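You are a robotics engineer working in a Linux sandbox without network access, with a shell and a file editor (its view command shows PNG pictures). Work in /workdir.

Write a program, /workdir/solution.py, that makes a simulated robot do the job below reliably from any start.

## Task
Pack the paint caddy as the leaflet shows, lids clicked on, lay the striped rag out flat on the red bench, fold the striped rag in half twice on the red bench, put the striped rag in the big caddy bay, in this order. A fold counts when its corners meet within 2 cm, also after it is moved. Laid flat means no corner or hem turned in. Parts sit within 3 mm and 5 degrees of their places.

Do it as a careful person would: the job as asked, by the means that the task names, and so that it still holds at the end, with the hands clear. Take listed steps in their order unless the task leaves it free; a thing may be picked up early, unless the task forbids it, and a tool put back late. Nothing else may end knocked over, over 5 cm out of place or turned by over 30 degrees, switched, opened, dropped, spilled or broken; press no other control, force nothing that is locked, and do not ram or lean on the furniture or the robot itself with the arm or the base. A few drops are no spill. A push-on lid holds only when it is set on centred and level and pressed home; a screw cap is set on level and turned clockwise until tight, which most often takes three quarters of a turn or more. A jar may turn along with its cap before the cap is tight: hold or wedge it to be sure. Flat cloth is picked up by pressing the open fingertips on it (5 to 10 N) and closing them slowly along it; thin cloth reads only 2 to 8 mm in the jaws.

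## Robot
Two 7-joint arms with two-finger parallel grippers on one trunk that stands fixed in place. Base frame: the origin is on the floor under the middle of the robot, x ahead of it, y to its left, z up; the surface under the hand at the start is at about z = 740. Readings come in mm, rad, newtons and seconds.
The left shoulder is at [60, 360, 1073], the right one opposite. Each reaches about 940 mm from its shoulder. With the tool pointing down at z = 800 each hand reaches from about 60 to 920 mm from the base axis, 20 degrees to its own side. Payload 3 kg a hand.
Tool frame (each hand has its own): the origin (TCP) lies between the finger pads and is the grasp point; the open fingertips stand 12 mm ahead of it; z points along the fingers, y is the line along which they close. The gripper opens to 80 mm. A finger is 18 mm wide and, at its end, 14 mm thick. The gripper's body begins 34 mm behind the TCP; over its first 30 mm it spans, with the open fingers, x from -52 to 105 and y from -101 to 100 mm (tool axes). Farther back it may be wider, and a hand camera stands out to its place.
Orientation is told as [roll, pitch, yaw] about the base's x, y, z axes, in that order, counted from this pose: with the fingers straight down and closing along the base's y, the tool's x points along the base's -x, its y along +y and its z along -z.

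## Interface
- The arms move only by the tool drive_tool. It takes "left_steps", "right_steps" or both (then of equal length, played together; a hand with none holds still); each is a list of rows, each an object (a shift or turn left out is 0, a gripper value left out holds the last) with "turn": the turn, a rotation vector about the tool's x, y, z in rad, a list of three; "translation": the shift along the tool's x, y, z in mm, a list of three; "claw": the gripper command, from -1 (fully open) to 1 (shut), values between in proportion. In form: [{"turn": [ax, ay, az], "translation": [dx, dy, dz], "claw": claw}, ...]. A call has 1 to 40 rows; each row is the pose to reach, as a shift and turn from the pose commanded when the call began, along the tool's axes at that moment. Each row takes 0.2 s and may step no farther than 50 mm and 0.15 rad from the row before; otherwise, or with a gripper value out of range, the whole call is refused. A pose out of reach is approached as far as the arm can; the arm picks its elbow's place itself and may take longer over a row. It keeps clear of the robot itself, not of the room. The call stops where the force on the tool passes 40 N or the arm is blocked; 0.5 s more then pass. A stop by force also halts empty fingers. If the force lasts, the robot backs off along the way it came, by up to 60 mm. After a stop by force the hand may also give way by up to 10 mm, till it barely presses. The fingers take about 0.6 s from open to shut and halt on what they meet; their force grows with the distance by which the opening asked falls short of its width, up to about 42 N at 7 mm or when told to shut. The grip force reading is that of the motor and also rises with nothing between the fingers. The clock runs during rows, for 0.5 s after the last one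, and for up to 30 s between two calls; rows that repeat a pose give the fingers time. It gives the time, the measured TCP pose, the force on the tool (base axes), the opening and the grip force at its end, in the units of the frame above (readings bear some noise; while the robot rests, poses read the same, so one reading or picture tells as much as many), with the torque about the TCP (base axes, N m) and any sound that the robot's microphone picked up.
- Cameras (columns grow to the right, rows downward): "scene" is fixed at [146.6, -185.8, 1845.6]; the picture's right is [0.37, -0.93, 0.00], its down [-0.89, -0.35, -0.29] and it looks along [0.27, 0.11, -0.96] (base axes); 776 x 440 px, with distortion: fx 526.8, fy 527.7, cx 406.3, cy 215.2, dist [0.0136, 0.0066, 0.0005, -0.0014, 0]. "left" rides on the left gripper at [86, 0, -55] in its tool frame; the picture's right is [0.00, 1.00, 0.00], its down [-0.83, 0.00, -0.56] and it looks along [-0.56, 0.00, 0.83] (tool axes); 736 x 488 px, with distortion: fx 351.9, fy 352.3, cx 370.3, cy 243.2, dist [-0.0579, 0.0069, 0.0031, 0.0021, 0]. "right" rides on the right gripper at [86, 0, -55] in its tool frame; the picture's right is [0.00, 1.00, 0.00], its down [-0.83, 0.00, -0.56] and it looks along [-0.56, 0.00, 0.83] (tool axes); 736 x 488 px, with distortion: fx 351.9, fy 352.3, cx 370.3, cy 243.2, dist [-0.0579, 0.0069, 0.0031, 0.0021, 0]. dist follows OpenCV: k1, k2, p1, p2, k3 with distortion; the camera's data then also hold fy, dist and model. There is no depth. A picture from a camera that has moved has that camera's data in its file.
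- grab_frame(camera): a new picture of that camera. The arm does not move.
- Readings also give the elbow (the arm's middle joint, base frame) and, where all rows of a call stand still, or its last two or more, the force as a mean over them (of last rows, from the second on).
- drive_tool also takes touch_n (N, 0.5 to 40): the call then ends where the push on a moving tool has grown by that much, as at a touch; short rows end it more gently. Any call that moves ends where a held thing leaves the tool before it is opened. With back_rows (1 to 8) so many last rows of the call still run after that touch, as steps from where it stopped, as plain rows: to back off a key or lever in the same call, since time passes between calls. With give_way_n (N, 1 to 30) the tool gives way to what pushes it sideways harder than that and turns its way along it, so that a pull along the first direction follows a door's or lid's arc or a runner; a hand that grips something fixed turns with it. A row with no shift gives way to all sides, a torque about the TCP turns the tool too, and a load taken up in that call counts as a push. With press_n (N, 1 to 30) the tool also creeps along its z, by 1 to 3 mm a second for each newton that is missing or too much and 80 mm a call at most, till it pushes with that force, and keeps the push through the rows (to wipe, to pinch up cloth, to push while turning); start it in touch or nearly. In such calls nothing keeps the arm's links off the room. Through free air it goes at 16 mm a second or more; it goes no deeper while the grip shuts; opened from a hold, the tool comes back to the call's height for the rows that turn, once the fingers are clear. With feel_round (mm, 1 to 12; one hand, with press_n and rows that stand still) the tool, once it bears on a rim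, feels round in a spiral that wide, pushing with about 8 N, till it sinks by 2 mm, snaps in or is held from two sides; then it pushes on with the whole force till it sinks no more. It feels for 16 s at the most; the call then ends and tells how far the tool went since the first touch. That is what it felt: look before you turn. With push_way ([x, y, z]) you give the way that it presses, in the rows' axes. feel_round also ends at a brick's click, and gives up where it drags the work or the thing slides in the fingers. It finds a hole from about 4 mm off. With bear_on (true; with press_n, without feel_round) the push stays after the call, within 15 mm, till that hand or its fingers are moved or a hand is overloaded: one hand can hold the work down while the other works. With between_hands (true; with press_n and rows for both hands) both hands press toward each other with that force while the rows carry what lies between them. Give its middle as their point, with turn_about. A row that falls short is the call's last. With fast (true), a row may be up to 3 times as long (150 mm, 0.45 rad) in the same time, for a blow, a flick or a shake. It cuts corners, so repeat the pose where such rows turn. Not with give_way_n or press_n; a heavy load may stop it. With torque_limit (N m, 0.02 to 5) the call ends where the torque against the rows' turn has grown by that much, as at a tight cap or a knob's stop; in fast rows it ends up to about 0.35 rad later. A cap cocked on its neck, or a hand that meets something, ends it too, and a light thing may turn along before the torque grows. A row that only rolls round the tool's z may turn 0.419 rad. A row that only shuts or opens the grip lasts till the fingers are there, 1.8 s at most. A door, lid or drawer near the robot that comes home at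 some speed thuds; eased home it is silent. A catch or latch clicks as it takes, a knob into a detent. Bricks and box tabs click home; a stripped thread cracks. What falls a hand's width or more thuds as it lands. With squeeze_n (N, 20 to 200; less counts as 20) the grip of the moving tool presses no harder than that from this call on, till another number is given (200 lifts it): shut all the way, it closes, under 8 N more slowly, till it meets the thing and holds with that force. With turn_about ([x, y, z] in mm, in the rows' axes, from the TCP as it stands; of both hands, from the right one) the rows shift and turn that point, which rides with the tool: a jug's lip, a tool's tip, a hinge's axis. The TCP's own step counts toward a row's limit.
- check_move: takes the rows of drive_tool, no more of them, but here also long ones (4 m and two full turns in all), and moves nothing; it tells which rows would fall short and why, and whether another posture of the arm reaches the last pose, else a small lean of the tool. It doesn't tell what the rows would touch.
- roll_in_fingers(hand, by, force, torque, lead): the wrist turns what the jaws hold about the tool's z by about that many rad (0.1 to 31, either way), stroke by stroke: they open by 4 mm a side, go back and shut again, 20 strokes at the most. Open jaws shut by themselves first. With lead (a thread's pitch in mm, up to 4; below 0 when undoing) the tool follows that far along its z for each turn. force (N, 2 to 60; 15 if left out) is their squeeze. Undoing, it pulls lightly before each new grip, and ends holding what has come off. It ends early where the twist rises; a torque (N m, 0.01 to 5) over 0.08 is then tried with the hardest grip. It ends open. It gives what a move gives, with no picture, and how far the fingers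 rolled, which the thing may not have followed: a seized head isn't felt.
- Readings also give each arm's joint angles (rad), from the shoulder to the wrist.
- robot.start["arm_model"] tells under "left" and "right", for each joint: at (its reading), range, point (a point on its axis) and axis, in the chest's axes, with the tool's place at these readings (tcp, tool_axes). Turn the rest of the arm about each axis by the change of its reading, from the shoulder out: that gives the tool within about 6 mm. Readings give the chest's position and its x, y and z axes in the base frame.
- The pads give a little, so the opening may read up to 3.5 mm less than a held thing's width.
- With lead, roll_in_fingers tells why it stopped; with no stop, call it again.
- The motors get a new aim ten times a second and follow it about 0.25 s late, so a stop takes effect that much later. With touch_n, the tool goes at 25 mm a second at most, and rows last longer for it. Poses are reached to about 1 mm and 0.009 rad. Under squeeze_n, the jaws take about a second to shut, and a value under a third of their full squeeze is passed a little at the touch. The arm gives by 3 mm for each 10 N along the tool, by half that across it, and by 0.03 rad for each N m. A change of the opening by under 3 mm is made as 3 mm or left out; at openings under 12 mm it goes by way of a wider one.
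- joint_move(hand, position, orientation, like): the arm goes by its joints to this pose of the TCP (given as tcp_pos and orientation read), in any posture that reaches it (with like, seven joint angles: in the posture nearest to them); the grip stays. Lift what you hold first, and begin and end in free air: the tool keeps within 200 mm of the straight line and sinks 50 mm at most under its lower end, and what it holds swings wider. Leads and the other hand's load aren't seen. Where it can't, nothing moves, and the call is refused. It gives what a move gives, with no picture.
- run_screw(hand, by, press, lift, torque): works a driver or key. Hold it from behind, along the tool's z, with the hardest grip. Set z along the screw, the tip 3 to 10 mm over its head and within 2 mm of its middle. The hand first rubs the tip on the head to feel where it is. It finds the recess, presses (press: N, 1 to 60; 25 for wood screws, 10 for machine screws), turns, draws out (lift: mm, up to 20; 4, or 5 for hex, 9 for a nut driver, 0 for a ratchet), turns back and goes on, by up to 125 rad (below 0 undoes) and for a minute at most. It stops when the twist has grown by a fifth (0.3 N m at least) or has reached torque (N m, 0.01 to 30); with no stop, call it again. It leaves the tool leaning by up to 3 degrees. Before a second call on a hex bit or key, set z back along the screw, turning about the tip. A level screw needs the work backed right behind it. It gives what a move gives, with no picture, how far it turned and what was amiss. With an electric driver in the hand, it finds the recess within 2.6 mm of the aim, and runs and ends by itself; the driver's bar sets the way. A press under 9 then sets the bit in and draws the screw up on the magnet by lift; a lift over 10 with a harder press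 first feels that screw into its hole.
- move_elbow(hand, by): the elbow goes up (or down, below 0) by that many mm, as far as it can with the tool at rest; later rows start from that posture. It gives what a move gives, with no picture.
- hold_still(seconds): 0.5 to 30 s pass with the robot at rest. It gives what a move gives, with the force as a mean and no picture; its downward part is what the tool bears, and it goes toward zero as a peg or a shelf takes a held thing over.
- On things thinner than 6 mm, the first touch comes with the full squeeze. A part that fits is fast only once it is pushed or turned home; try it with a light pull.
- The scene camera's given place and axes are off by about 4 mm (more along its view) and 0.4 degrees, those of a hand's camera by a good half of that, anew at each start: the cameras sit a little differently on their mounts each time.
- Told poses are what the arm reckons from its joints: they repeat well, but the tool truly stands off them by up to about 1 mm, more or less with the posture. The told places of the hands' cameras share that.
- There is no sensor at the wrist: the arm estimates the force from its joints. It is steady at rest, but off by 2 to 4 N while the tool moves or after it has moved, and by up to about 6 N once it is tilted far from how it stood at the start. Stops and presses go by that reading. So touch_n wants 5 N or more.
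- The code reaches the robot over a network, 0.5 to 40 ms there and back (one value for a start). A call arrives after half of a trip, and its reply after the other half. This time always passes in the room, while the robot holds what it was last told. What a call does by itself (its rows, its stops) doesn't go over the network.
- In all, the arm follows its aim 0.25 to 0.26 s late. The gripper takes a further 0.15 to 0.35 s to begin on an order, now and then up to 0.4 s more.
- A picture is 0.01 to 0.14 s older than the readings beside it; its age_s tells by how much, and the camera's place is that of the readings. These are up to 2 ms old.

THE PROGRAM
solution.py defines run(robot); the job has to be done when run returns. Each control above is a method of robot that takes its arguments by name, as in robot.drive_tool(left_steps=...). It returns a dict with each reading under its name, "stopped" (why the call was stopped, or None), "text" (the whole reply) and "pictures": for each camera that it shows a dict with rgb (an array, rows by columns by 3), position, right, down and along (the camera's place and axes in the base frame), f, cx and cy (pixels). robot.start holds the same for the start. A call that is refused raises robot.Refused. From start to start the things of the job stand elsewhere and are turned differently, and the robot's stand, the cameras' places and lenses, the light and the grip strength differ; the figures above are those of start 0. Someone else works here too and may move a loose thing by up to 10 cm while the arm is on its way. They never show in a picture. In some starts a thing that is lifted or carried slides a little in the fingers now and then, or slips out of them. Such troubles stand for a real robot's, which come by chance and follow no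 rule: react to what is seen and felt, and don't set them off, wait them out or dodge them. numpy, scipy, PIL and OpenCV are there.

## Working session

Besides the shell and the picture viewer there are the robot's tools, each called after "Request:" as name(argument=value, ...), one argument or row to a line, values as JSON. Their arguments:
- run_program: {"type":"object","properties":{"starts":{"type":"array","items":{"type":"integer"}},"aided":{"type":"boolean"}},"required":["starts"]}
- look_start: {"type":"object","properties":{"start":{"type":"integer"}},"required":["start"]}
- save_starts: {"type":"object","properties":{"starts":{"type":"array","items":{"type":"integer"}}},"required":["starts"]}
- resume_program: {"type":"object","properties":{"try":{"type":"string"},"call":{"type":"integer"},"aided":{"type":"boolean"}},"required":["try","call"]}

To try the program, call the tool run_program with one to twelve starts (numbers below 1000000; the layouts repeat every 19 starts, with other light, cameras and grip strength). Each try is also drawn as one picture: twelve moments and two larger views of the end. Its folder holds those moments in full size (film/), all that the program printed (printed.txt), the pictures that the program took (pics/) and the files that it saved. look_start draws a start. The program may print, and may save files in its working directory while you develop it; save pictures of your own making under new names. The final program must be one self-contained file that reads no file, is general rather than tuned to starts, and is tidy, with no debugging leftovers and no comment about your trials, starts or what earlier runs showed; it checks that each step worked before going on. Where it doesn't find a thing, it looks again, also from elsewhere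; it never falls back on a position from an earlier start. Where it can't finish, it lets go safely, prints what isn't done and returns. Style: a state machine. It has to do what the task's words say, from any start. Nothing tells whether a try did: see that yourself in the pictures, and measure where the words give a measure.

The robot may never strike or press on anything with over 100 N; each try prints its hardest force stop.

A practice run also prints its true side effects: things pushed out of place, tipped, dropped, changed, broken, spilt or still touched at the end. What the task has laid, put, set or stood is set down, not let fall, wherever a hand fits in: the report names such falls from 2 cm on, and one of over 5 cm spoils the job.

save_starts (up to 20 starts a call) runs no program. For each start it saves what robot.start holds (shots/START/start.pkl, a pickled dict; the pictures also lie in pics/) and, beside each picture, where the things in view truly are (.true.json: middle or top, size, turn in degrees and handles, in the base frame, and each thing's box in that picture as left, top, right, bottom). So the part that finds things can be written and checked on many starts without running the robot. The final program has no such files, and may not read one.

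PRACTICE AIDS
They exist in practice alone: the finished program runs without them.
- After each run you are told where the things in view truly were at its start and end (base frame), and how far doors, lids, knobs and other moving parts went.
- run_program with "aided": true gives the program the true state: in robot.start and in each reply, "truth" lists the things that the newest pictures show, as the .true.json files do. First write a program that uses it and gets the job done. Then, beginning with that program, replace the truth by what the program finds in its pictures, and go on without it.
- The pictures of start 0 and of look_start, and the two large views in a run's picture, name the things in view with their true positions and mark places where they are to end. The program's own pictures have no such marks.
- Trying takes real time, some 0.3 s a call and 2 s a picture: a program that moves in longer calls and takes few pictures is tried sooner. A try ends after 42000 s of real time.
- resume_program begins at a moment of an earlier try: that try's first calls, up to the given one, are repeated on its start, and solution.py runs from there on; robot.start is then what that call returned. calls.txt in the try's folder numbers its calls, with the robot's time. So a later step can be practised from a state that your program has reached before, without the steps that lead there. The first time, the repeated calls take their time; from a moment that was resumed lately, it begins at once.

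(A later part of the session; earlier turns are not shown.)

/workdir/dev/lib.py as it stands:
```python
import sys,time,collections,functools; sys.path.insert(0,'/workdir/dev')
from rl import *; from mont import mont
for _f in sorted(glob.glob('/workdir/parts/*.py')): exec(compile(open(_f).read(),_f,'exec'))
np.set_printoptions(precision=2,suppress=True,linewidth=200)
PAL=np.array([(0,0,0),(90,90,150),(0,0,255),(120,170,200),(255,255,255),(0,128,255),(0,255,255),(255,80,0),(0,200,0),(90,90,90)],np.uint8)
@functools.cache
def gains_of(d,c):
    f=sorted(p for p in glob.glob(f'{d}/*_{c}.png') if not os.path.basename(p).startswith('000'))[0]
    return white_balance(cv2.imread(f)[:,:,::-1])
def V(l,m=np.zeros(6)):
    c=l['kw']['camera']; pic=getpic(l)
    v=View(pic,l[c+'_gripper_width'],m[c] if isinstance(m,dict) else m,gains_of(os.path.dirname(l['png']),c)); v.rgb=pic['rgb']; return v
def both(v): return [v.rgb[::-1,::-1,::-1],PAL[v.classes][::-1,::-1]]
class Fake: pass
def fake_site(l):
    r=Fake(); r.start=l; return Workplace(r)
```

```bash
cd /workdir && cp -r runs/063_start* data/; cd dev; V=1 python3 s_spread.py 063 | cut -c1-150; grep -h -E "^(Setback|CRASH)" ../data/063_start*/printed.txt | cut -c1-110 | sort | uniq -c | sort -rn
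```

```text
228 283 0 SPAN held [3, 0] face  1 way -1 -- 0.94   2  16 z10 |   2  -1 z 4 |   2  -1 z 1 |   2  16 z15
228 336 0 SPRE held [3, 0] face -1 way  1 OK 0.98  -1  -3 z 2 |   3   2 z 1 |  -6  -6 z 4 |   1   3 z 1
228 393 1 FOLD held [3, 0] face  1 way -1 OK 0.99  -0  -3 z12 |   3   1 z 4 |  -1  -5 z 1 |   2   1 z13
228 445 2 FOLD held [3, 0] face -1 way  1 OK 0.99  -1  -7 z 1 |   0  -1 z 1 |  -4  -3 z 3 |  -1  -1 z 1
228 516 4 FOLD held [3, 0] face  1 way -1 -- 0.99  -1  -6 z12 |  15  11 z 1 |  -1  -3 z 1 |   2   1 z13
229 282 0 SPAN held [1, 2] face  1 way -1 OK 0.98  -1  -5 z 1 |   1   2 z 7 |  -1  -4 z 1 |   2   3 z 2
229 335 1 FOLD held [0, 3] face -1 way -1 OK 0.99  -1  -7 z 8 |  -0  -3 z 1 |  -0  -4 z 3 |  -0  -2 z11
229 451 2 SPAN held [3, 0] face  1 way  1 -- 0.47 256 150 z 5 |   0 130 z 1 | 248 160 z 6 |   0   0 z 9
231 308 0 SPAN held [1, 2] face  1 way -1 -- 0.96  -6  -7 z 1 |   0   6 z 1 |  -2  -2 z 9 |  16   3 z 7
231 360 0 SPRE held [1, 2] face -1 way  1 OK 0.98  -5  -5 z 1 |   1   2 z 3 |  -1  -5 z 2 |   3   3 z 1
231 412 1 FOLD held [0, 3] face  1 way  1 OK 0.98  -1  -8 z 7 |  -1  -1 z 9 |   1  -3 z 6 |   3  -1 z12
231 469 2 FOLD held [0, 3] face -1 way -1 OK 0.99  -2  -7 z 1 |  -1  -2 z 3 |  -1  -2 z 2 |  -1  -2 z 1
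231 555 3 SPAN held [1, 2] face  1 way -1 OK 0.98  -2  -8 z 9 |  -1   4 z 8 |  -1   0 z 6 |  -0   0 z10
234 317 0 SPAN held [3, 0] face  1 way -1 -- 0.9   1  -1 z 1 |  29 103 z17 |   0   1 z 2 |  -0  -4 z13
234 369 0 SPRE held [3, 0] face -1 way  1 OK 0.99   1  -8 z 9 |   2  -1 z 7 |  -3  -3 z 1 |  -2  -1 z 1
234 421 1 FOLD held [3, 0] face  1 way -1 OK 0.99  -1  -2 z 1 |  -0  -1 z 1 |  -0  -7 z 3 |   1  -0 z13
234 473 2 FOLD held [3, 0] face -1 way  1 OK 1.0   0  -7 z 8 |   1  -2 z 6 |  -3  -3 z 1 |  -2  -2 z 1
234 554 3 SPAN held [2, 1] face  1 way  1 OK 0.98  -1  -2 z 1 |  -1  -4 z 9 |  -1  -3 z12 |  -1  -2 z12
234 606 4 FOLD held [3, 0] face -1 way  1 OK 1.0  -1  -3 z 8 |  -1  -2 z 1 |  -2  -8 z 1 |  -6  -5 z 1
234 658 5 FOLD held [3, 0] face  1 way -1 OK 0.99  -1  -2 z 2 |  -1  -1 z 9 |   1 -10 z11 |   2  -1 z16
234 710 6 FOLD held [3, 0] face -1 way  1 OK 1.0  -2  -3 z 8 |  -2  -2 z 2 |  -3 -10 z 1 |  -3  -4 z 1
236 350 0 SPAN held [3, 1] face -1 way -1 -- 0.51 257   1 z 1 |  -0   6 z 7 |   0   1 z 1 | 327   2 z 3
236 389 0 SPRE held [3, 0] face  1 way -1 -- 0.64   0  -1 z 7 |  23  63 z 1 | 192   2 z37 |  59  -4 z 1
236 512 0 SPAN held [2, 1] face -1 way -1 OK 0.98   1  -2 z 2 |   5   0 z17 |   1  -1 z 1 |   2  -1 z11
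237 492 0 SPAN held [0, 3] face  1 way  1 OK 0.98   1  -1 z 1 |  -0  -3 z 1 |   2  -1 z 8 |   1  -3 z12
237 547 1 FOLD held [0, 3] face -1 way -1 OK 0.99   4  -4 z11 |   4  -2 z14 |   0  -2 z 1 |   0  -4 z 1
238 376 0 SPAN held [3, 0] face  1 way -1 -- 0.98  -1  -0 z 1 |  35  22 z 1 |  -2  -2 z 9 |  -0   5 z 9
238 428 0 SPRE held [3, 0] face -1 way  1 OK 0.99   1  -1 z 6 |   3  -0 z12 |  -5  -7 z 1 |  -1   1 z 3
238 481 1 FOLD held [3, 0] face  1 way -1 -- 0.99  -1  -1 z 1 |  33  23 z 1 |  -3  -4 z 8 |  -0   7 z 8
238 533 1 SPRE held [3, 0] face -1 way  1 OK 0.99  -1  -2 z 5 |   1   1 z12 |  -6  -7 z 1 |  -0   1 z 3
238 600 2 SPAN held [1, 2] face  1 way -1 -- 0.78  -0 109 z 1 | 150   6 z11 |   1  78 z 7 |  12   3 z12
238 636 2 SPRE held [0, 3] face -1 way -1 -- 0.86  -0 111 z 8 | 108   9 z20 |   1  43 z 1 |  10   1 z13
238 671 2 SPRE held [1, 2] face  1 way -1 -- 0.86  42 100 z 1 |  47   1 z 1 |   3  19 z10 |   3   1 z10
238 723 2 SPRE held [1, 2] face -1 way  1 OK 0.99  -1  -3 z 3 |   1   0 z 1 |  -2  -6 z 1 |  -0   0 z12
239 280 0 SPAN held [1, 3] face -1 way  1 -- 0.56  -0  29 z 1 | 153 116 z20 | 401   0 z 7 |   0  34 z 1
239 316 0 SPRE held [1, 2] face  1 way -1 -- 0.81   3  -1 z 5 |   2   0 z 7 |  46  21 z17 |  58  -2 z 1
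239 373 0 SPRE held [0, 3] face -1 way -1 OK 0.99  -1  -5 z 8 |  -0  -1 z 2 |   0  -5 z 8 |   1  -1 z11
239 426 1 FOLD held [0, 3] face  1 way  1 OK 1.0  -3  -6 z 3 |  -4  -4 z 1 |  -3  -3 z 1 |  -3  -3 z 1
239 489 2 SPAN held [1, 2] face -1 way  1 -- 0.9   1  -1 z 6 |  46   0 z 3 |  15   9 z 3 |  38  -6 z12
239 523 2 SPRE held [0, 3] face  1 way  1 -- 0.89   2   0 z 5 |  40  -1 z 1 |   2  19 z 8 |  51  -6 z 1
239 577 2 SPRE held [0, 3] face -1 way -1 OK 0.98  -5  -6 z 5 |  -2  -1 z10 |  -1  -5 z 8 |  -1  -1 z11
239 685 3 SPAN held [3, 0] face  1 way -1 -- 0.97  -1  -3 z 5 |  27  33 z 1 |  -3  -9 z 1 |  -1   0 z 2
240 279 0 SPAN held [1, 2] face  1 way -1 OK 0.99  -1  -5 z 1 |   1   1 z 3 |  -2  -4 z12 |   1   1 z 4
240 336 1 FOLD held [0, 3] face -1 way -1 OK 1.0  -1  -8 z 7 |  -1  -2 z 1 |  -1  -6 z 1 |  -1  -2 z11
240 396 2 SPRE held [1, 2] face  1 way -1 -- 0.76   1  72 z 1 |  41   3 z11 |   1   4 z13 |  43  92 z16
240 477 2 SPAN held [3, 0] face -1 way  1 -- 0.98  -1 -10 z10 |  16   7 z 1 |  -3  -2 z 5 |   0   2 z13
240 534 2 SPRE held [3, 0] face  1 way -1 OK 1.0   1 -10 z 1 |   3  -1 z12 |  -3  -3 z 5 |  -1  -0 z 1
240 586 3 FOLD held [3, 0] face -1 way  1 OK 0.99  -0  -8 z 8 |   0  -1 z 1 |  -1  -7 z 2 |  -1  -1 z13
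240 643 4 FOLD held [3, 0] face  1 way -1 OK 0.99   1  -7 z 1 |   5  -0 z12 |  -5  -3 z 6 |  -1   0 z 1
241 321 0 SPAN held [3, 0] face  1 way -1 OK 0.98   0  -1 z10 |   4   2 z 1 |  -6  -8 z 7 |   0   2 z 4
241 430 1 SPRE held [2, 1] face -1 way -1 OK 1.0  -3  -3 z 1 |  -2  -1 z11 |  -3  -9 z 1 |  -2  -1 z 5
241 485 2 FOLD held [3, 0] face  1 way -1 OK 0.98  -1  -0 z 7 |  -0  -1 z 1 |  -4  -9 z 9 |  -2   1 z 2
245 468 0 SPRE held [0, 3] face -1 way -1 -- 0.48   1   1 z 6 |  24  65 z15 | 107   0 z 3 |  88  27 z 1
245 550 0 SPAN held [1, 2] face  1 way -1 OK 0.99  -3  -4 z 1 |  -1   1 z 1 |  -7  -1 z 3 |  -0   0 z 4
245 603 1 FOLD held [0, 3] face -1 way -1 OK 1.0  -3  -2 z 9 |  -1  -1 z 4 |  -4  -5 z 5 |  -1  -0 z 9
245 656 2 FOLD held [1, 2] face  1 way -1 OK 0.99  -1  -2 z 1 |  -0  -1 z 7 |  -3  -8 z 9 |  -2  -1 z 2
245 709 3 FOLD held [0, 3] face -1 way -1 OK 1.0   1  -1 z11 |   1  -2 z 1 |  -3  -8 z 1 |  -2  -0 z11
255 502 0 SPAN held [3, 0] face  1 way -1 -- 0.97  -0  -2 z-2 |   5   2 z 5 |  -0  -8 z10 |   3   6 z16
255 559 0 SPRE held [2, 1] face -1 way -1 OK 1.0  -0  -7 z 1 |   0  -2 z10 |  -3  -5 z 1 |  -2  -1 z 1
255 688 1 SPAN held [0, 3] face -1 way -1 OK 0.99  -2  -4 z 1 |  -1  -1 z 9 |  -4  -7 z 1 |  -2  -2 z 1
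('first', (0, 3), -1) 12 13
('first', (0, 3), 1) 9 17
('first', (1, 2), -1) 1 2
('first', (1, 2), 1) 6 8
('first', (1, 3), -1) 0 2
('re', (0, 3), -1) 6 8
('re', (0, 3), 1) 1 3
('re', (1, 2), -1) 4 4
('re', (1, 2), 1) 0 3
     12 CRASH Traceback (most recent call last): | File "solution.py", line 2764, in run | try: _run(spy) | File "solu
      5 Setback in SPREAD_RAG: the rag's edge does not come taut
      4 Setback in HANG_RAG: the rag is not in the left hand
      2 Setback in SPREAD_RAG: the move was stopped (stopped in row 5 (right hand): the held thing left the tool; the 
      2 Setback in SPREAD_RAG: the move was stopped (stopped in row 4 (left hand): the held thing left the tool; the c
      2 Setback in SPREAD_RAG: a hand fell short of its aim
      2 Setback in SEAT_POT: the move was stopped (stopped in row 4 (right hand): the held thing left the tool; the co
      2 Setback in PICK: the orange pot is no longer where it was
      2 Setback in HANG_RAG: the move was stopped (stopped in row 1 (left hand): the force on the tool passed its limi
      1 Setback in SPREAD_RAG: the move was stopped (stopped in row 4 (right hand): the held thing left the tool; the 
      1 Setback in SPAN_RAG: the rag is not in the right hand
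      1 Setback in SPAN_RAG: the move was stopped (stopped in row 4 (right hand): the held thing left the tool; the co
      1 Setback in SPAN_RAG: a hand fell short of its aim
      1 Setback in SET_DOWN: the move was stopped (stopped in row 7 (left hand): the held thing left the tool; the com
      1 Setback in SET_DOWN: the blue pot did not come to rest on the bench
      1 Setback in SEAT_POT: the move was stopped (stopped in row 5 (right hand): the held thing left the tool; the co
      1 Setback in SEAT_POT: the move was stopped (stopped in row 11 (right hand): the held thing left the tool; the c
      1 Setback in SEAT_POT: the move was stopped (stopped in row 10 (right hand): the held thing left the tool; the c
      1 Setback in SEARCH: the orange pot is not to be seen
      1 Setback in READ_RAG: the rag is not in the left hand
      1 Setback in PICK: the fingers met something on their way to the orange pot
      1 Setback in LAY_BRUSH: the move was stopped (stopped in row 5 (right hand): the held thing left the tool; the c
      1 Setback in HANG_RAG: the move was stopped (stopped in row 9 (left hand): the held thing left the tool; the com
```

```bash
cd /workdir && ls -l --time-style=full-iso solution.py runs/063_start*/printed.txt | cut -c24-120; cp solution.py dev/solution_063.py.txt; printf 'def run(robot):\n    pass\n' > solution.py
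```

```text
t  78712 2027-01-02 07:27:20.115299990 +0000 runs/063_start228/printed.txt
t  61818 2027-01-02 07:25:29.883295341 +0000 runs/063_start229/printed.txt
t  74663 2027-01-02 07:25:26.911295216 +0000 runs/063_start231/printed.txt
t  87888 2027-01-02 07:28:25.023302728 +0000 runs/063_start234/printed.txt
t  79951 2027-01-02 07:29:02.999304330 +0000 runs/063_start236/printed.txt
t  60172 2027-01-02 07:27:20.623300012 +0000 runs/063_start237/printed.txt
t  87173 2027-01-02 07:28:39.279303329 +0000 runs/063_start238/printed.txt
t  84698 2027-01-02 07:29:26.695305329 +0000 runs/063_start239/printed.txt
t  83235 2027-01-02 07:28:14.015302264 +0000 runs/063_start240/printed.txt
t  70405 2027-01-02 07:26:03.371296753 +0000 runs/063_start241/printed.txt
t  83631 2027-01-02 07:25:58.459296546 +0000 runs/063_start245/printed.txt
t  82087 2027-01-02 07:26:12.715297148 +0000 runs/063_start255/printed.txt
t 142886 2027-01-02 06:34:31.903166361 +0000 solution.py
```

Request:
resume_program(
  try="063_start229",
  call=1,
)

```text
start 229: the program ran to its end; ended at 3 s after 0 calls; force stops 0; side effects: none; picture: runs/064_start229/film.png
truly, at the start (base frame, mm): green sample pot middle [631.0, 400.0, 771.0], turned -92.0 degrees; blue sample pot middle [524.0, 255.0, 771.0], turned -157.0 degrees; yellow sample pot middle [427.0, 444.0, 771.0], turned 98.0 degrees; orange sample pot middle [537.0, 433.0, 771.0], turned 160.0 degrees; sash brush middle [528.0, -28.0, 748.0], turned -82.0 degrees; green pot lid middle [311.0, 297.0, 747.0], turned -93.0 degrees; blue pot lid middle [353.0, 16.0, 747.0], turned 166.0 degrees; yellow pot lid middle [422.0, 313.0, 747.0], turned 36.0 degrees; orange pot lid middle [395.0, 158.0, 747.0], turned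 141.0 degrees; striped rag middle [640.0, 79.0, 759.0], its own corners [[523.0, 75.0, 741.0], [598.0, 146.0, 741.0], [760.0, 135.0, 741.0], [674.0, -33.0, 741.0]], 25% lying open; red bench top [620.0, -25.0, 740.0], turned -90.0 degrees; big caddy bay top [465.0, -231.0, 746.0], turned -90.0 degrees; leaflet middle [794.0, -333.0, 873.0], turned -100.0 degrees; paint caddy middle [465.0, -300.0, 758.0], turned -90.0 degrees
truly, at the end (base frame, mm): green sample pot middle [631.0, 400.0, 771.0], turned -92.0 degrees; blue sample pot middle [524.0, 255.0, 771.0], turned -157.0 degrees; yellow sample pot middle [427.0, 444.0, 771.0], turned 98.0 degrees; orange sample pot middle [537.0, 433.0, 771.0], turned 160.0 degrees; sash brush middle [528.0, -28.0, 748.0], turned -82.0 degrees; green pot lid middle [311.0, 297.0, 747.0], turned -93.0 degrees; blue pot lid middle [353.0, 16.0, 747.0], turned 166.0 degrees; yellow pot lid middle [422.0, 313.0, 747.0], turned 36.0 degrees; orange pot lid middle [395.0, 158.0, 747.0], turned 141.0 degrees; striped rag middle [640.0, 79.0, 759.0], its own corners [[523.0, 75.0, 741.0], [598.0, 146.0, 741.0], [760.0, 135.0, 741.0], [674.0, -33.0, 741.0]], 25% lying open; red bench top [620.0, -25.0, 740.0], turned -90.0 degrees; big caddy bay top [465.0, -231.0, 746.0], turned -90.0 degrees; leaflet middle [794.0, -333.0, 873.0], turned -100.0 degrees
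```

```bash
cd /workdir && cat parts/*.py > solution.py && wc -l solution.py
```

```text
2602 solution.py
```

```bash
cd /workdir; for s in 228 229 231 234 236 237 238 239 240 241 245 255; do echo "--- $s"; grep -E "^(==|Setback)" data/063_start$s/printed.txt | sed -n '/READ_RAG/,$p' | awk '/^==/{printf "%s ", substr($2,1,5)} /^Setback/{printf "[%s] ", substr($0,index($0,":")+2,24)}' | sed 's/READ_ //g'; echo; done
```

```text
--- 228
HANG_ [the rag is not in the le] RECOV HANG_ HANG_ SPAN_ SPREA SPREA SMOOT FOLD_ SPREA SMOOT FOLD_ SPREA SMOOT FOLD_ HANG_ [the move was stopped (st] RECOV FOLD_ SPREA SMOOT SPREA [the move was stopped (st] RECOV HANG_ HANG_ SPAN_ [the move was stopped (st] RECOV HANG_ [the move was stopped (st] RECOV HANG_ HANG_ 
--- 229
HANG_ SPAN_ SPREA SMOOT FOLD_ SPREA SMOOT FOLD_ SPREA [the move was stopped (st] RECOV HANG_ HANG_ HANG_ SPAN_ [a hand fell short of its] RECOV SPREA SPREA [the rag's edge does not ] RECOV HANG_ HANG_ SPAN_ HANG_ SPAN_ 
--- 231
HANG_ SPAN_ SPREA SPREA SMOOT FOLD_ SPREA SMOOT FOLD_ SPREA SMOOT FOLD_ HANG_ SPAN_ SPREA SMOOT FOLD_ SPREA [the move was stopped (st] RECOV HANG_ [the move was stopped (st] RECOV HANG_ SPAN_ [the rag is not in the le] RECOV 
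--- 234
HANG_ [the rag is not in the le] RECOV HANG_ HANG_ SPAN_ SPREA SPREA SMOOT FOLD_ SPREA SMOOT FOLD_ SPREA SMOOT FOLD_ HANG_ SPAN_ SPREA SMOOT FOLD_ SPREA SMOOT FOLD_ SPREA SMOOT FOLD_ SPREA SMOOT FOLD_ 
--- 236
HANG_ [the rag is not in the le] RECOV HANG_ HANG_ SPAN_ [the rag is not in the ri] RECOV HANG_ SPAN_ SPREA SPREA HANG_ SPAN_ HANG_ SPAN_ SPREA SMOOT FOLD_ FOLD_ DRAW_ FOLD_ UNCUR HANG_ 
--- 237
HANG_ SPAN_ SPREA [the rag's edge does not ] RECOV HANG_ SPAN_ SPREA [the rag's edge does not ] RECOV HANG_ HANG_ SPAN_ SPREA [the rag's edge does not ] RECOV HANG_ HANG_ SPAN_ SPREA SMOOT FOLD_ SPREA SMOOT FOLD_ 
--- 238
HANG_ [the rag is not in the le] RECOV HANG_ HANG_ SPAN_ SPREA SMOOT SPREA SMOOT FOLD_ SPREA SMOOT SPREA SMOOT FOLD_ HANG_ SPAN_ SPREA SPREA SPREA SPREA SMOOT FOLD_ 
--- 239
HANG_ SPAN_ SPREA SPREA SPREA SMOOT FOLD_ SPREA SMOOT FOLD_ HANG_ SPAN_ SPREA SPREA SPREA SMOOT FOLD_ SPREA [the move was stopped (st] RECOV HANG_ SPAN_ SPREA SMOOT SPREA 
--- 240
HANG_ SPAN_ SPREA SMOOT FOLD_ SPREA SMOOT FOLD_ SPREA [the move was stopped (st] RECOV SPREA HANG_ SPAN_ SPREA SMOOT SPREA SMOOT FOLD_ SPREA SMOOT FOLD_ SPREA SMOOT FOLD_ HANG_ SPAN_ SPREA 
--- 241
HANG_ SPAN_ SPREA SMOOT FOLD_ SPREA [a hand fell short of its] RECOV SMOOT SPREA SMOOT FOLD_ SPREA SMOOT FOLD_ HANG_ SPAN_ SPREA [the rag's edge does not ] RECOV HANG_ SPAN_ HANG_ SPAN_ SPREA 
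--- 245
HANG_ SPAN_ HANG_ SPAN_ SPREA [a hand fell short of its] RECOV SPREA HANG_ SPAN_ SPREA SMOOT FOLD_ SPREA SMOOT FOLD_ SPREA SMOOT FOLD_ SPREA SMOOT FOLD_ HANG_ SPAN_ 
--- 255
HANG_ SPAN_ SPREA SPREA SMOOT FOLD_ HANG_ SPAN_ SPREA SMOOT FOLD_ HANG_ SPAN_ HANG_ SPAN_ HANG_ SPAN_ 
```

```bash
cd /workdir && grep -B9 -E "^Setback in SP.*(taut|short)" data/063_start*/printed.txt | cut -c10-330 | grep -v " pic " | head -70
```

```text
start229/printed.txt-  #397 t=640.6 r=51.2 L32 [469.1, -52.4, 1252.8] o[0.002, -0.143, 0.78] F[-0.4, 2.4, -2.4] w2.2  
start229/printed.txt-  #399 t=646.8 r=34.0 L28 [468.1, 497.0, 797.5] o[0.004, -0.148, 0.78] F[-0.1, -0.7, 0.4] w2.2  
start229/printed.txt-  #401 t=650.1 r=18.9 R13 [538.8, 109.2, 1037.4] o[-0.002, 0.501, 0.004] F[-1.1, 1.6, -1.7] w79.9  
start229/printed.txt-== SPAN_RAG  1932
start229/printed.txt-  #403 t=651.7 r=9.2 R10 [500.6, 121.6, 946.2] o[0.003, 0.257, 0.469] F[-0.4, 0.9, -0.9] w40.0  ['right hand out of reach, approached as far as the arm can: row 5 (row 5: the arm would meet the other arm; short by 3.0 mm and 0.017 rad)']
start229/printed.txt:Setback in SPAN_RAG: a hand fell short of its aim

start229/printed.txt-== SPREAD_RAG  2238
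start229/printed.txt-  #459 t=743.6 r=46.8 L17 [351.9, 464.7, 1042.2] o[0.011, -0.003, -1.67] F[-0.2, 0.8, 1.4] w11.2 R17 [310.8, 77.9, 1042.3] o[-0.023, 0.002, 1.475] F[-0.3, 1.2, 0.7] w2.5  
start229/printed.txt-RAG lifted 193 [[12, -128, 293], [1, -209, 290], [-11, 106, 32], [2, 216, 265]] 0.24 303.0 w [11.2, 2.5] # 462
start229/printed.txt-  #463 t=744.3 r=3.6 L1 [351.5, 460.7, 1042.8] o[0.011, -0.002, -1.67] F[-1.4, 1.2, 0.5] w11.2 R1 [311.5, 81.7, 1042.1] o[-0.023, 0.004, 1.482] F[-0.1, 1.1, -0.7] w2.5  
start229/printed.txt-  #464 t=747.8 r=17.0 L15 [353.8, 486.2, 1042.6] o[0.011, -0.002, -1.67] F[-1.7, -1.2, 1.9] w11.2 R15 [308.7, 56.8, 1042.6] o[-0.024, 0.002, 1.482] F[1.2, 1.9, -0.3] w2.5 {'touch_n': 5} 
start229/printed.txt:Setback in SPREAD_RAG: the rag's edge does not come taut

start237/printed.txt-== SPREAD_RAG  725
start237/printed.txt-  #242 t=341.7 r=36.7 L19 [817.6, 403.2, 1040.8] o[0.028, 0.007, -1.703] F[-0.8, -1.5, 0.0] w3.4 R19 [777.6, 12.1, 1039.2] o[-0.178, -0.147, 1.447] F[-0.2, 2.8, 0.1] w3.0  
start237/printed.txt-RAG lifted 196 [[13, 223, 43], [-2, 200, 310], [2, -204, 292], [17, -199, 42]] 0.13 311.0 w [3.4, 3.0] # 245
start237/printed.txt-  #246 t=342.5 r=2.1 L1 [818.1, 400.1, 1040.6] o[0.028, 0.009, -1.705] F[-1.3, -0.2, 1.0] w3.4 R1 [777.9, 16.7, 1038.6] o[-0.201, -0.16, 1.447] F[-0.1, 2.1, -0.1] w3.0  
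start237/printed.txt-  #247 t=345.6 r=12.8 L13 [819.5, 418.1, 1040.7] o[0.05, 0.011, -1.707] F[-0.6, -4.5, 0.8] w3.4 R13 [775.1, -2.4, 1038.9] o[-0.201, -0.162, 1.449] F[-0.8, 6.8, -1.1] w2.7 {'touch_n': 5} 
start237/printed.txt:Setback in SPREAD_RAG: the rag's edge does not come taut

start237/printed.txt-== SPREAD_RAG  1254
start237/printed.txt-  #300 t=449.6 r=69.2 L15 [820.0, 400.4, 1037.8] o[0.026, 0.007, -1.67] F[-1.4, -0.6, -0.3] w2.7 R15 [776.7, 10.0, 1038.4] o[-0.187, -0.132, 1.48] F[-0.1, 2.2, -1.8] w2.7  
start237/printed.txt-RAG lifted 196 [[-3, -168, 111], [2, -160, 306], [0, 209, 288], [-4, 159, 37]] 0.2 322.0 w [2.7, 2.7] # 303
start237/printed.txt-  #304 t=450.4 r=4.9 L1 [820.0, 396.9, 1037.2] o[0.026, 0.005, -1.67] F[-1.0, -0.3, 0.2] w2.7 R1 [777.8, 14.0, 1038.4] o[-0.203, -0.145, 1.483] F[-0.8, 1.2, -0.1] w2.7  
start237/printed.txt-  #305 t=453.5 r=18.1 L13 [822.4, 417.3, 1037.0] o[0.047, 0.011, -1.677] F[-0.8, -3.5, 0.9] w2.7 R13 [775.5, -7.5, 1038.1] o[-0.203, -0.143, 1.482] F[1.0, 4.4, -0.5] w2.7 {'touch_n': 5} 
start237/printed.txt:Setback in SPREAD_RAG: the rag's edge does not come taut

start237/printed.txt-== SPREAD_RAG  1966
start237/printed.txt-  #373 t=595.1 r=44.2 L17 [371.6, 396.1, 1042.8] o[0.028, 0.002, -1.639] F[-1.6, -1.2, 0.6] w3.0 R17 [331.0, 16.6, 1040.8] o[-0.023, -0.002, 1.503] F[-0.2, 0.7, 0.1] w3.4  
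start237/printed.txt-RAG lifted 191 [[-5, 218, 40], [-1, 198, 304], [0, -203, 302], [0, -207, 51]] 0.18 318.0 w [3.0, 3.4] # 376
start237/printed.txt-  #377 t=595.9 r=3.9 L1 [371.5, 392.3, 1042.7] o[0.026, 0.004, -1.639] F[-1.9, -0.4, 0.4] w3.0 R1 [331.6, 20.4, 1040.7] o[-0.023, -0.002, 1.503] F[-0.1, 0.9, 0.4] w3.4  
start237/printed.txt-  #378 t=599.4 r=18.3 L15 [374.6, 417.6, 1042.9] o[0.026, 0.002, -1.639] F[-1.8, -5.1, 0.2] w3.0 R15 [328.9, -4.7, 1041.7] o[-0.025, -0.004, 1.505] F[0.2, 4.8, 0.2] w3.4 {'touch_n': 5} 
start237/printed.txt:Setback in SPREAD_RAG: the rag's edge does not come taut

start241/printed.txt-RAG over [[683, 53, 1], [454, 82, 48], [492, 512, 61], [764, 472, 4]] 0.92 61.0 w [2.1, 2.8] # 340
start241/printed.txt-  #341 t=508.2 r=7.3 L1 [494.2, 510.3, 794.6] o[0.588, 0.003, -1.684] F[-0.1, 0.0, 0.7] w39.9 R1 [451.0, 98.7, 796.4] o[-0.585, -0.003, 1.47] F[-0.4, 0.7, -2.6] w39.9  
start241/printed.txt-  #342 t=511.6 r=2.9 L8 [458.6, 514.5, 854.2] o[0.291, 0.005, -1.683] F[-1.3, -0.6, 0.1] w39.9 R8 [414.8, 103.0, 855.6] o[-0.279, 0.0, 1.469] F[1.2, -0.6, -1.5] w39.9  
start241/printed.txt-RAG gone [[680, 54, 1], [421, 91, 14], [474, 520, 1], [764, 472, 4]] 0.98 17.0 w [39.9, 39.9] # 343
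start241/printed.txt-  #345 t=513.1 r=1.4 L4 [514.3, 500.4, 826.9] o[0.114, 0.002, -1.677] F[0.2, -0.1, 0.1] w11.9 R4 [490.6, 106.1, 821.4] o[-0.044, 0.002, 1.469] F[0.4, 2.2, -0.5] w11.9  ['left hand out of reach, approached as far as the arm can: row 3 (row 3: joint 5, 6 at its end (1 is at the shoulder); short by 20.
start241/printed.txt:Setback in SPREAD_RAG: a hand fell short of its aim

start241/printed.txt-== SPREAD_RAG  2139
start241/printed.txt-  #523 t=826.0 r=53.0 L18 [781.0, 528.0, 1040.8] o[0.021, 0.148, -1.65] F[-0.3, 0.1, -0.5] w2.8 R18 [739.2, 136.1, 1041.8] o[-0.333, -0.263, 1.532] F[1.0, 2.1, -1.6] w2.4  
start241/printed.txt-RAG lifted 197 [[10, 208, 26], [1, 204, 287], [-2, -209, 307], [-26, -203, 55]] 0.19 314.0 w [2.8, 2.4] # 526
start241/printed.txt-  #527 t=826.9 r=3.7 L1 [780.6, 523.6, 1041.1] o[0.023, 0.152, -1.649] F[1.2, -0.2, 0.3] w2.8 R1 [739.6, 139.4, 1041.3] o[-0.356, -0.278, 1.537] F[0.4, 1.6, -1.3] w2.4  
start241/printed.txt-  #528 t=830.0 r=15.2 L13 [782.8, 543.3, 1040.9] o[0.024, 0.15, -1.649] F[0.7, -3.4, -0.1] w2.8 R13 [737.3, 119.4, 1041.4] o[-0.356, -0.278, 1.539] F[0.7, 5.4, -1.5] w2.1 {'touch_n': 5} 
start241/printed.txt:Setback in SPREAD_RAG: the rag's edge does not come taut

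start245/printed.txt-RAG over [[485, 504, 67], [687, 346, 16], [502, 47, 1], [451, 86, 49]] 0.42 67.0 w [1.9, 3.4] # 413
start245/printed.txt-  #414 t=595.2 r=12.8 L1 [489.3, 497.8, 795.2] o[0.567, -0.016, -1.672] F[1.4, 1.5, 0.5] w39.9 R1 [448.8, 93.1, 794.7] o[-0.613, -0.004, 1.45] F[-0.4, -0.3, -0.3] w40.3  
start245/printed.txt-  #415 t=597.9 r=6.2 L8 [453.7, 501.8, 856.1] o[0.271, -0.023, -1.669] F[1.1, 0.2, -0.5] w39.9 R8 [412.3, 97.5, 854.3] o[-0.312, 0.0, 1.454] F[-1.7, 0.2, -0.1] w40.3  
start245/printed.txt-RAG gone [[462, 509, 4], [686, 347, 16], [506, 46, 5], [411, 83, 7]] 0.54 30.0 w [39.9, 40.3] # 416
start245/printed.txt-  #418 t=599.3 r=1.4 L4 [509.4, 487.6, 828.2] o[0.103, -0.009, -1.672] F[-0.5, 0.2, 1.8] w12.0 R4 [488.8, 98.7, 820.2] o[-0.056, -0.002, 1.459] F[-1.7, -0.1, 0.9] w12.4  ['left hand out of reach, approached as far as the arm can: row 3 (row 3: joint 5, 6 at its end (1 is at the shoulder); short by 2
start245/printed.txt:Setback in SPREAD_RAG: a hand fell short of its aim
```

```bash
cd /workdir && ls && wc -l parts/*.py
```

```text
data
dev
parts
pics
runs
shots
solution.py
start0
view
   235 parts/10_motion.py
   531 parts/20_sight.py
   285 parts/30_cell.py
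   602 parts/40_pack.py
   174 parts/45_cloth.py
   721 parts/50_rag.py
    54 parts/90_main.py
  2602 total
```

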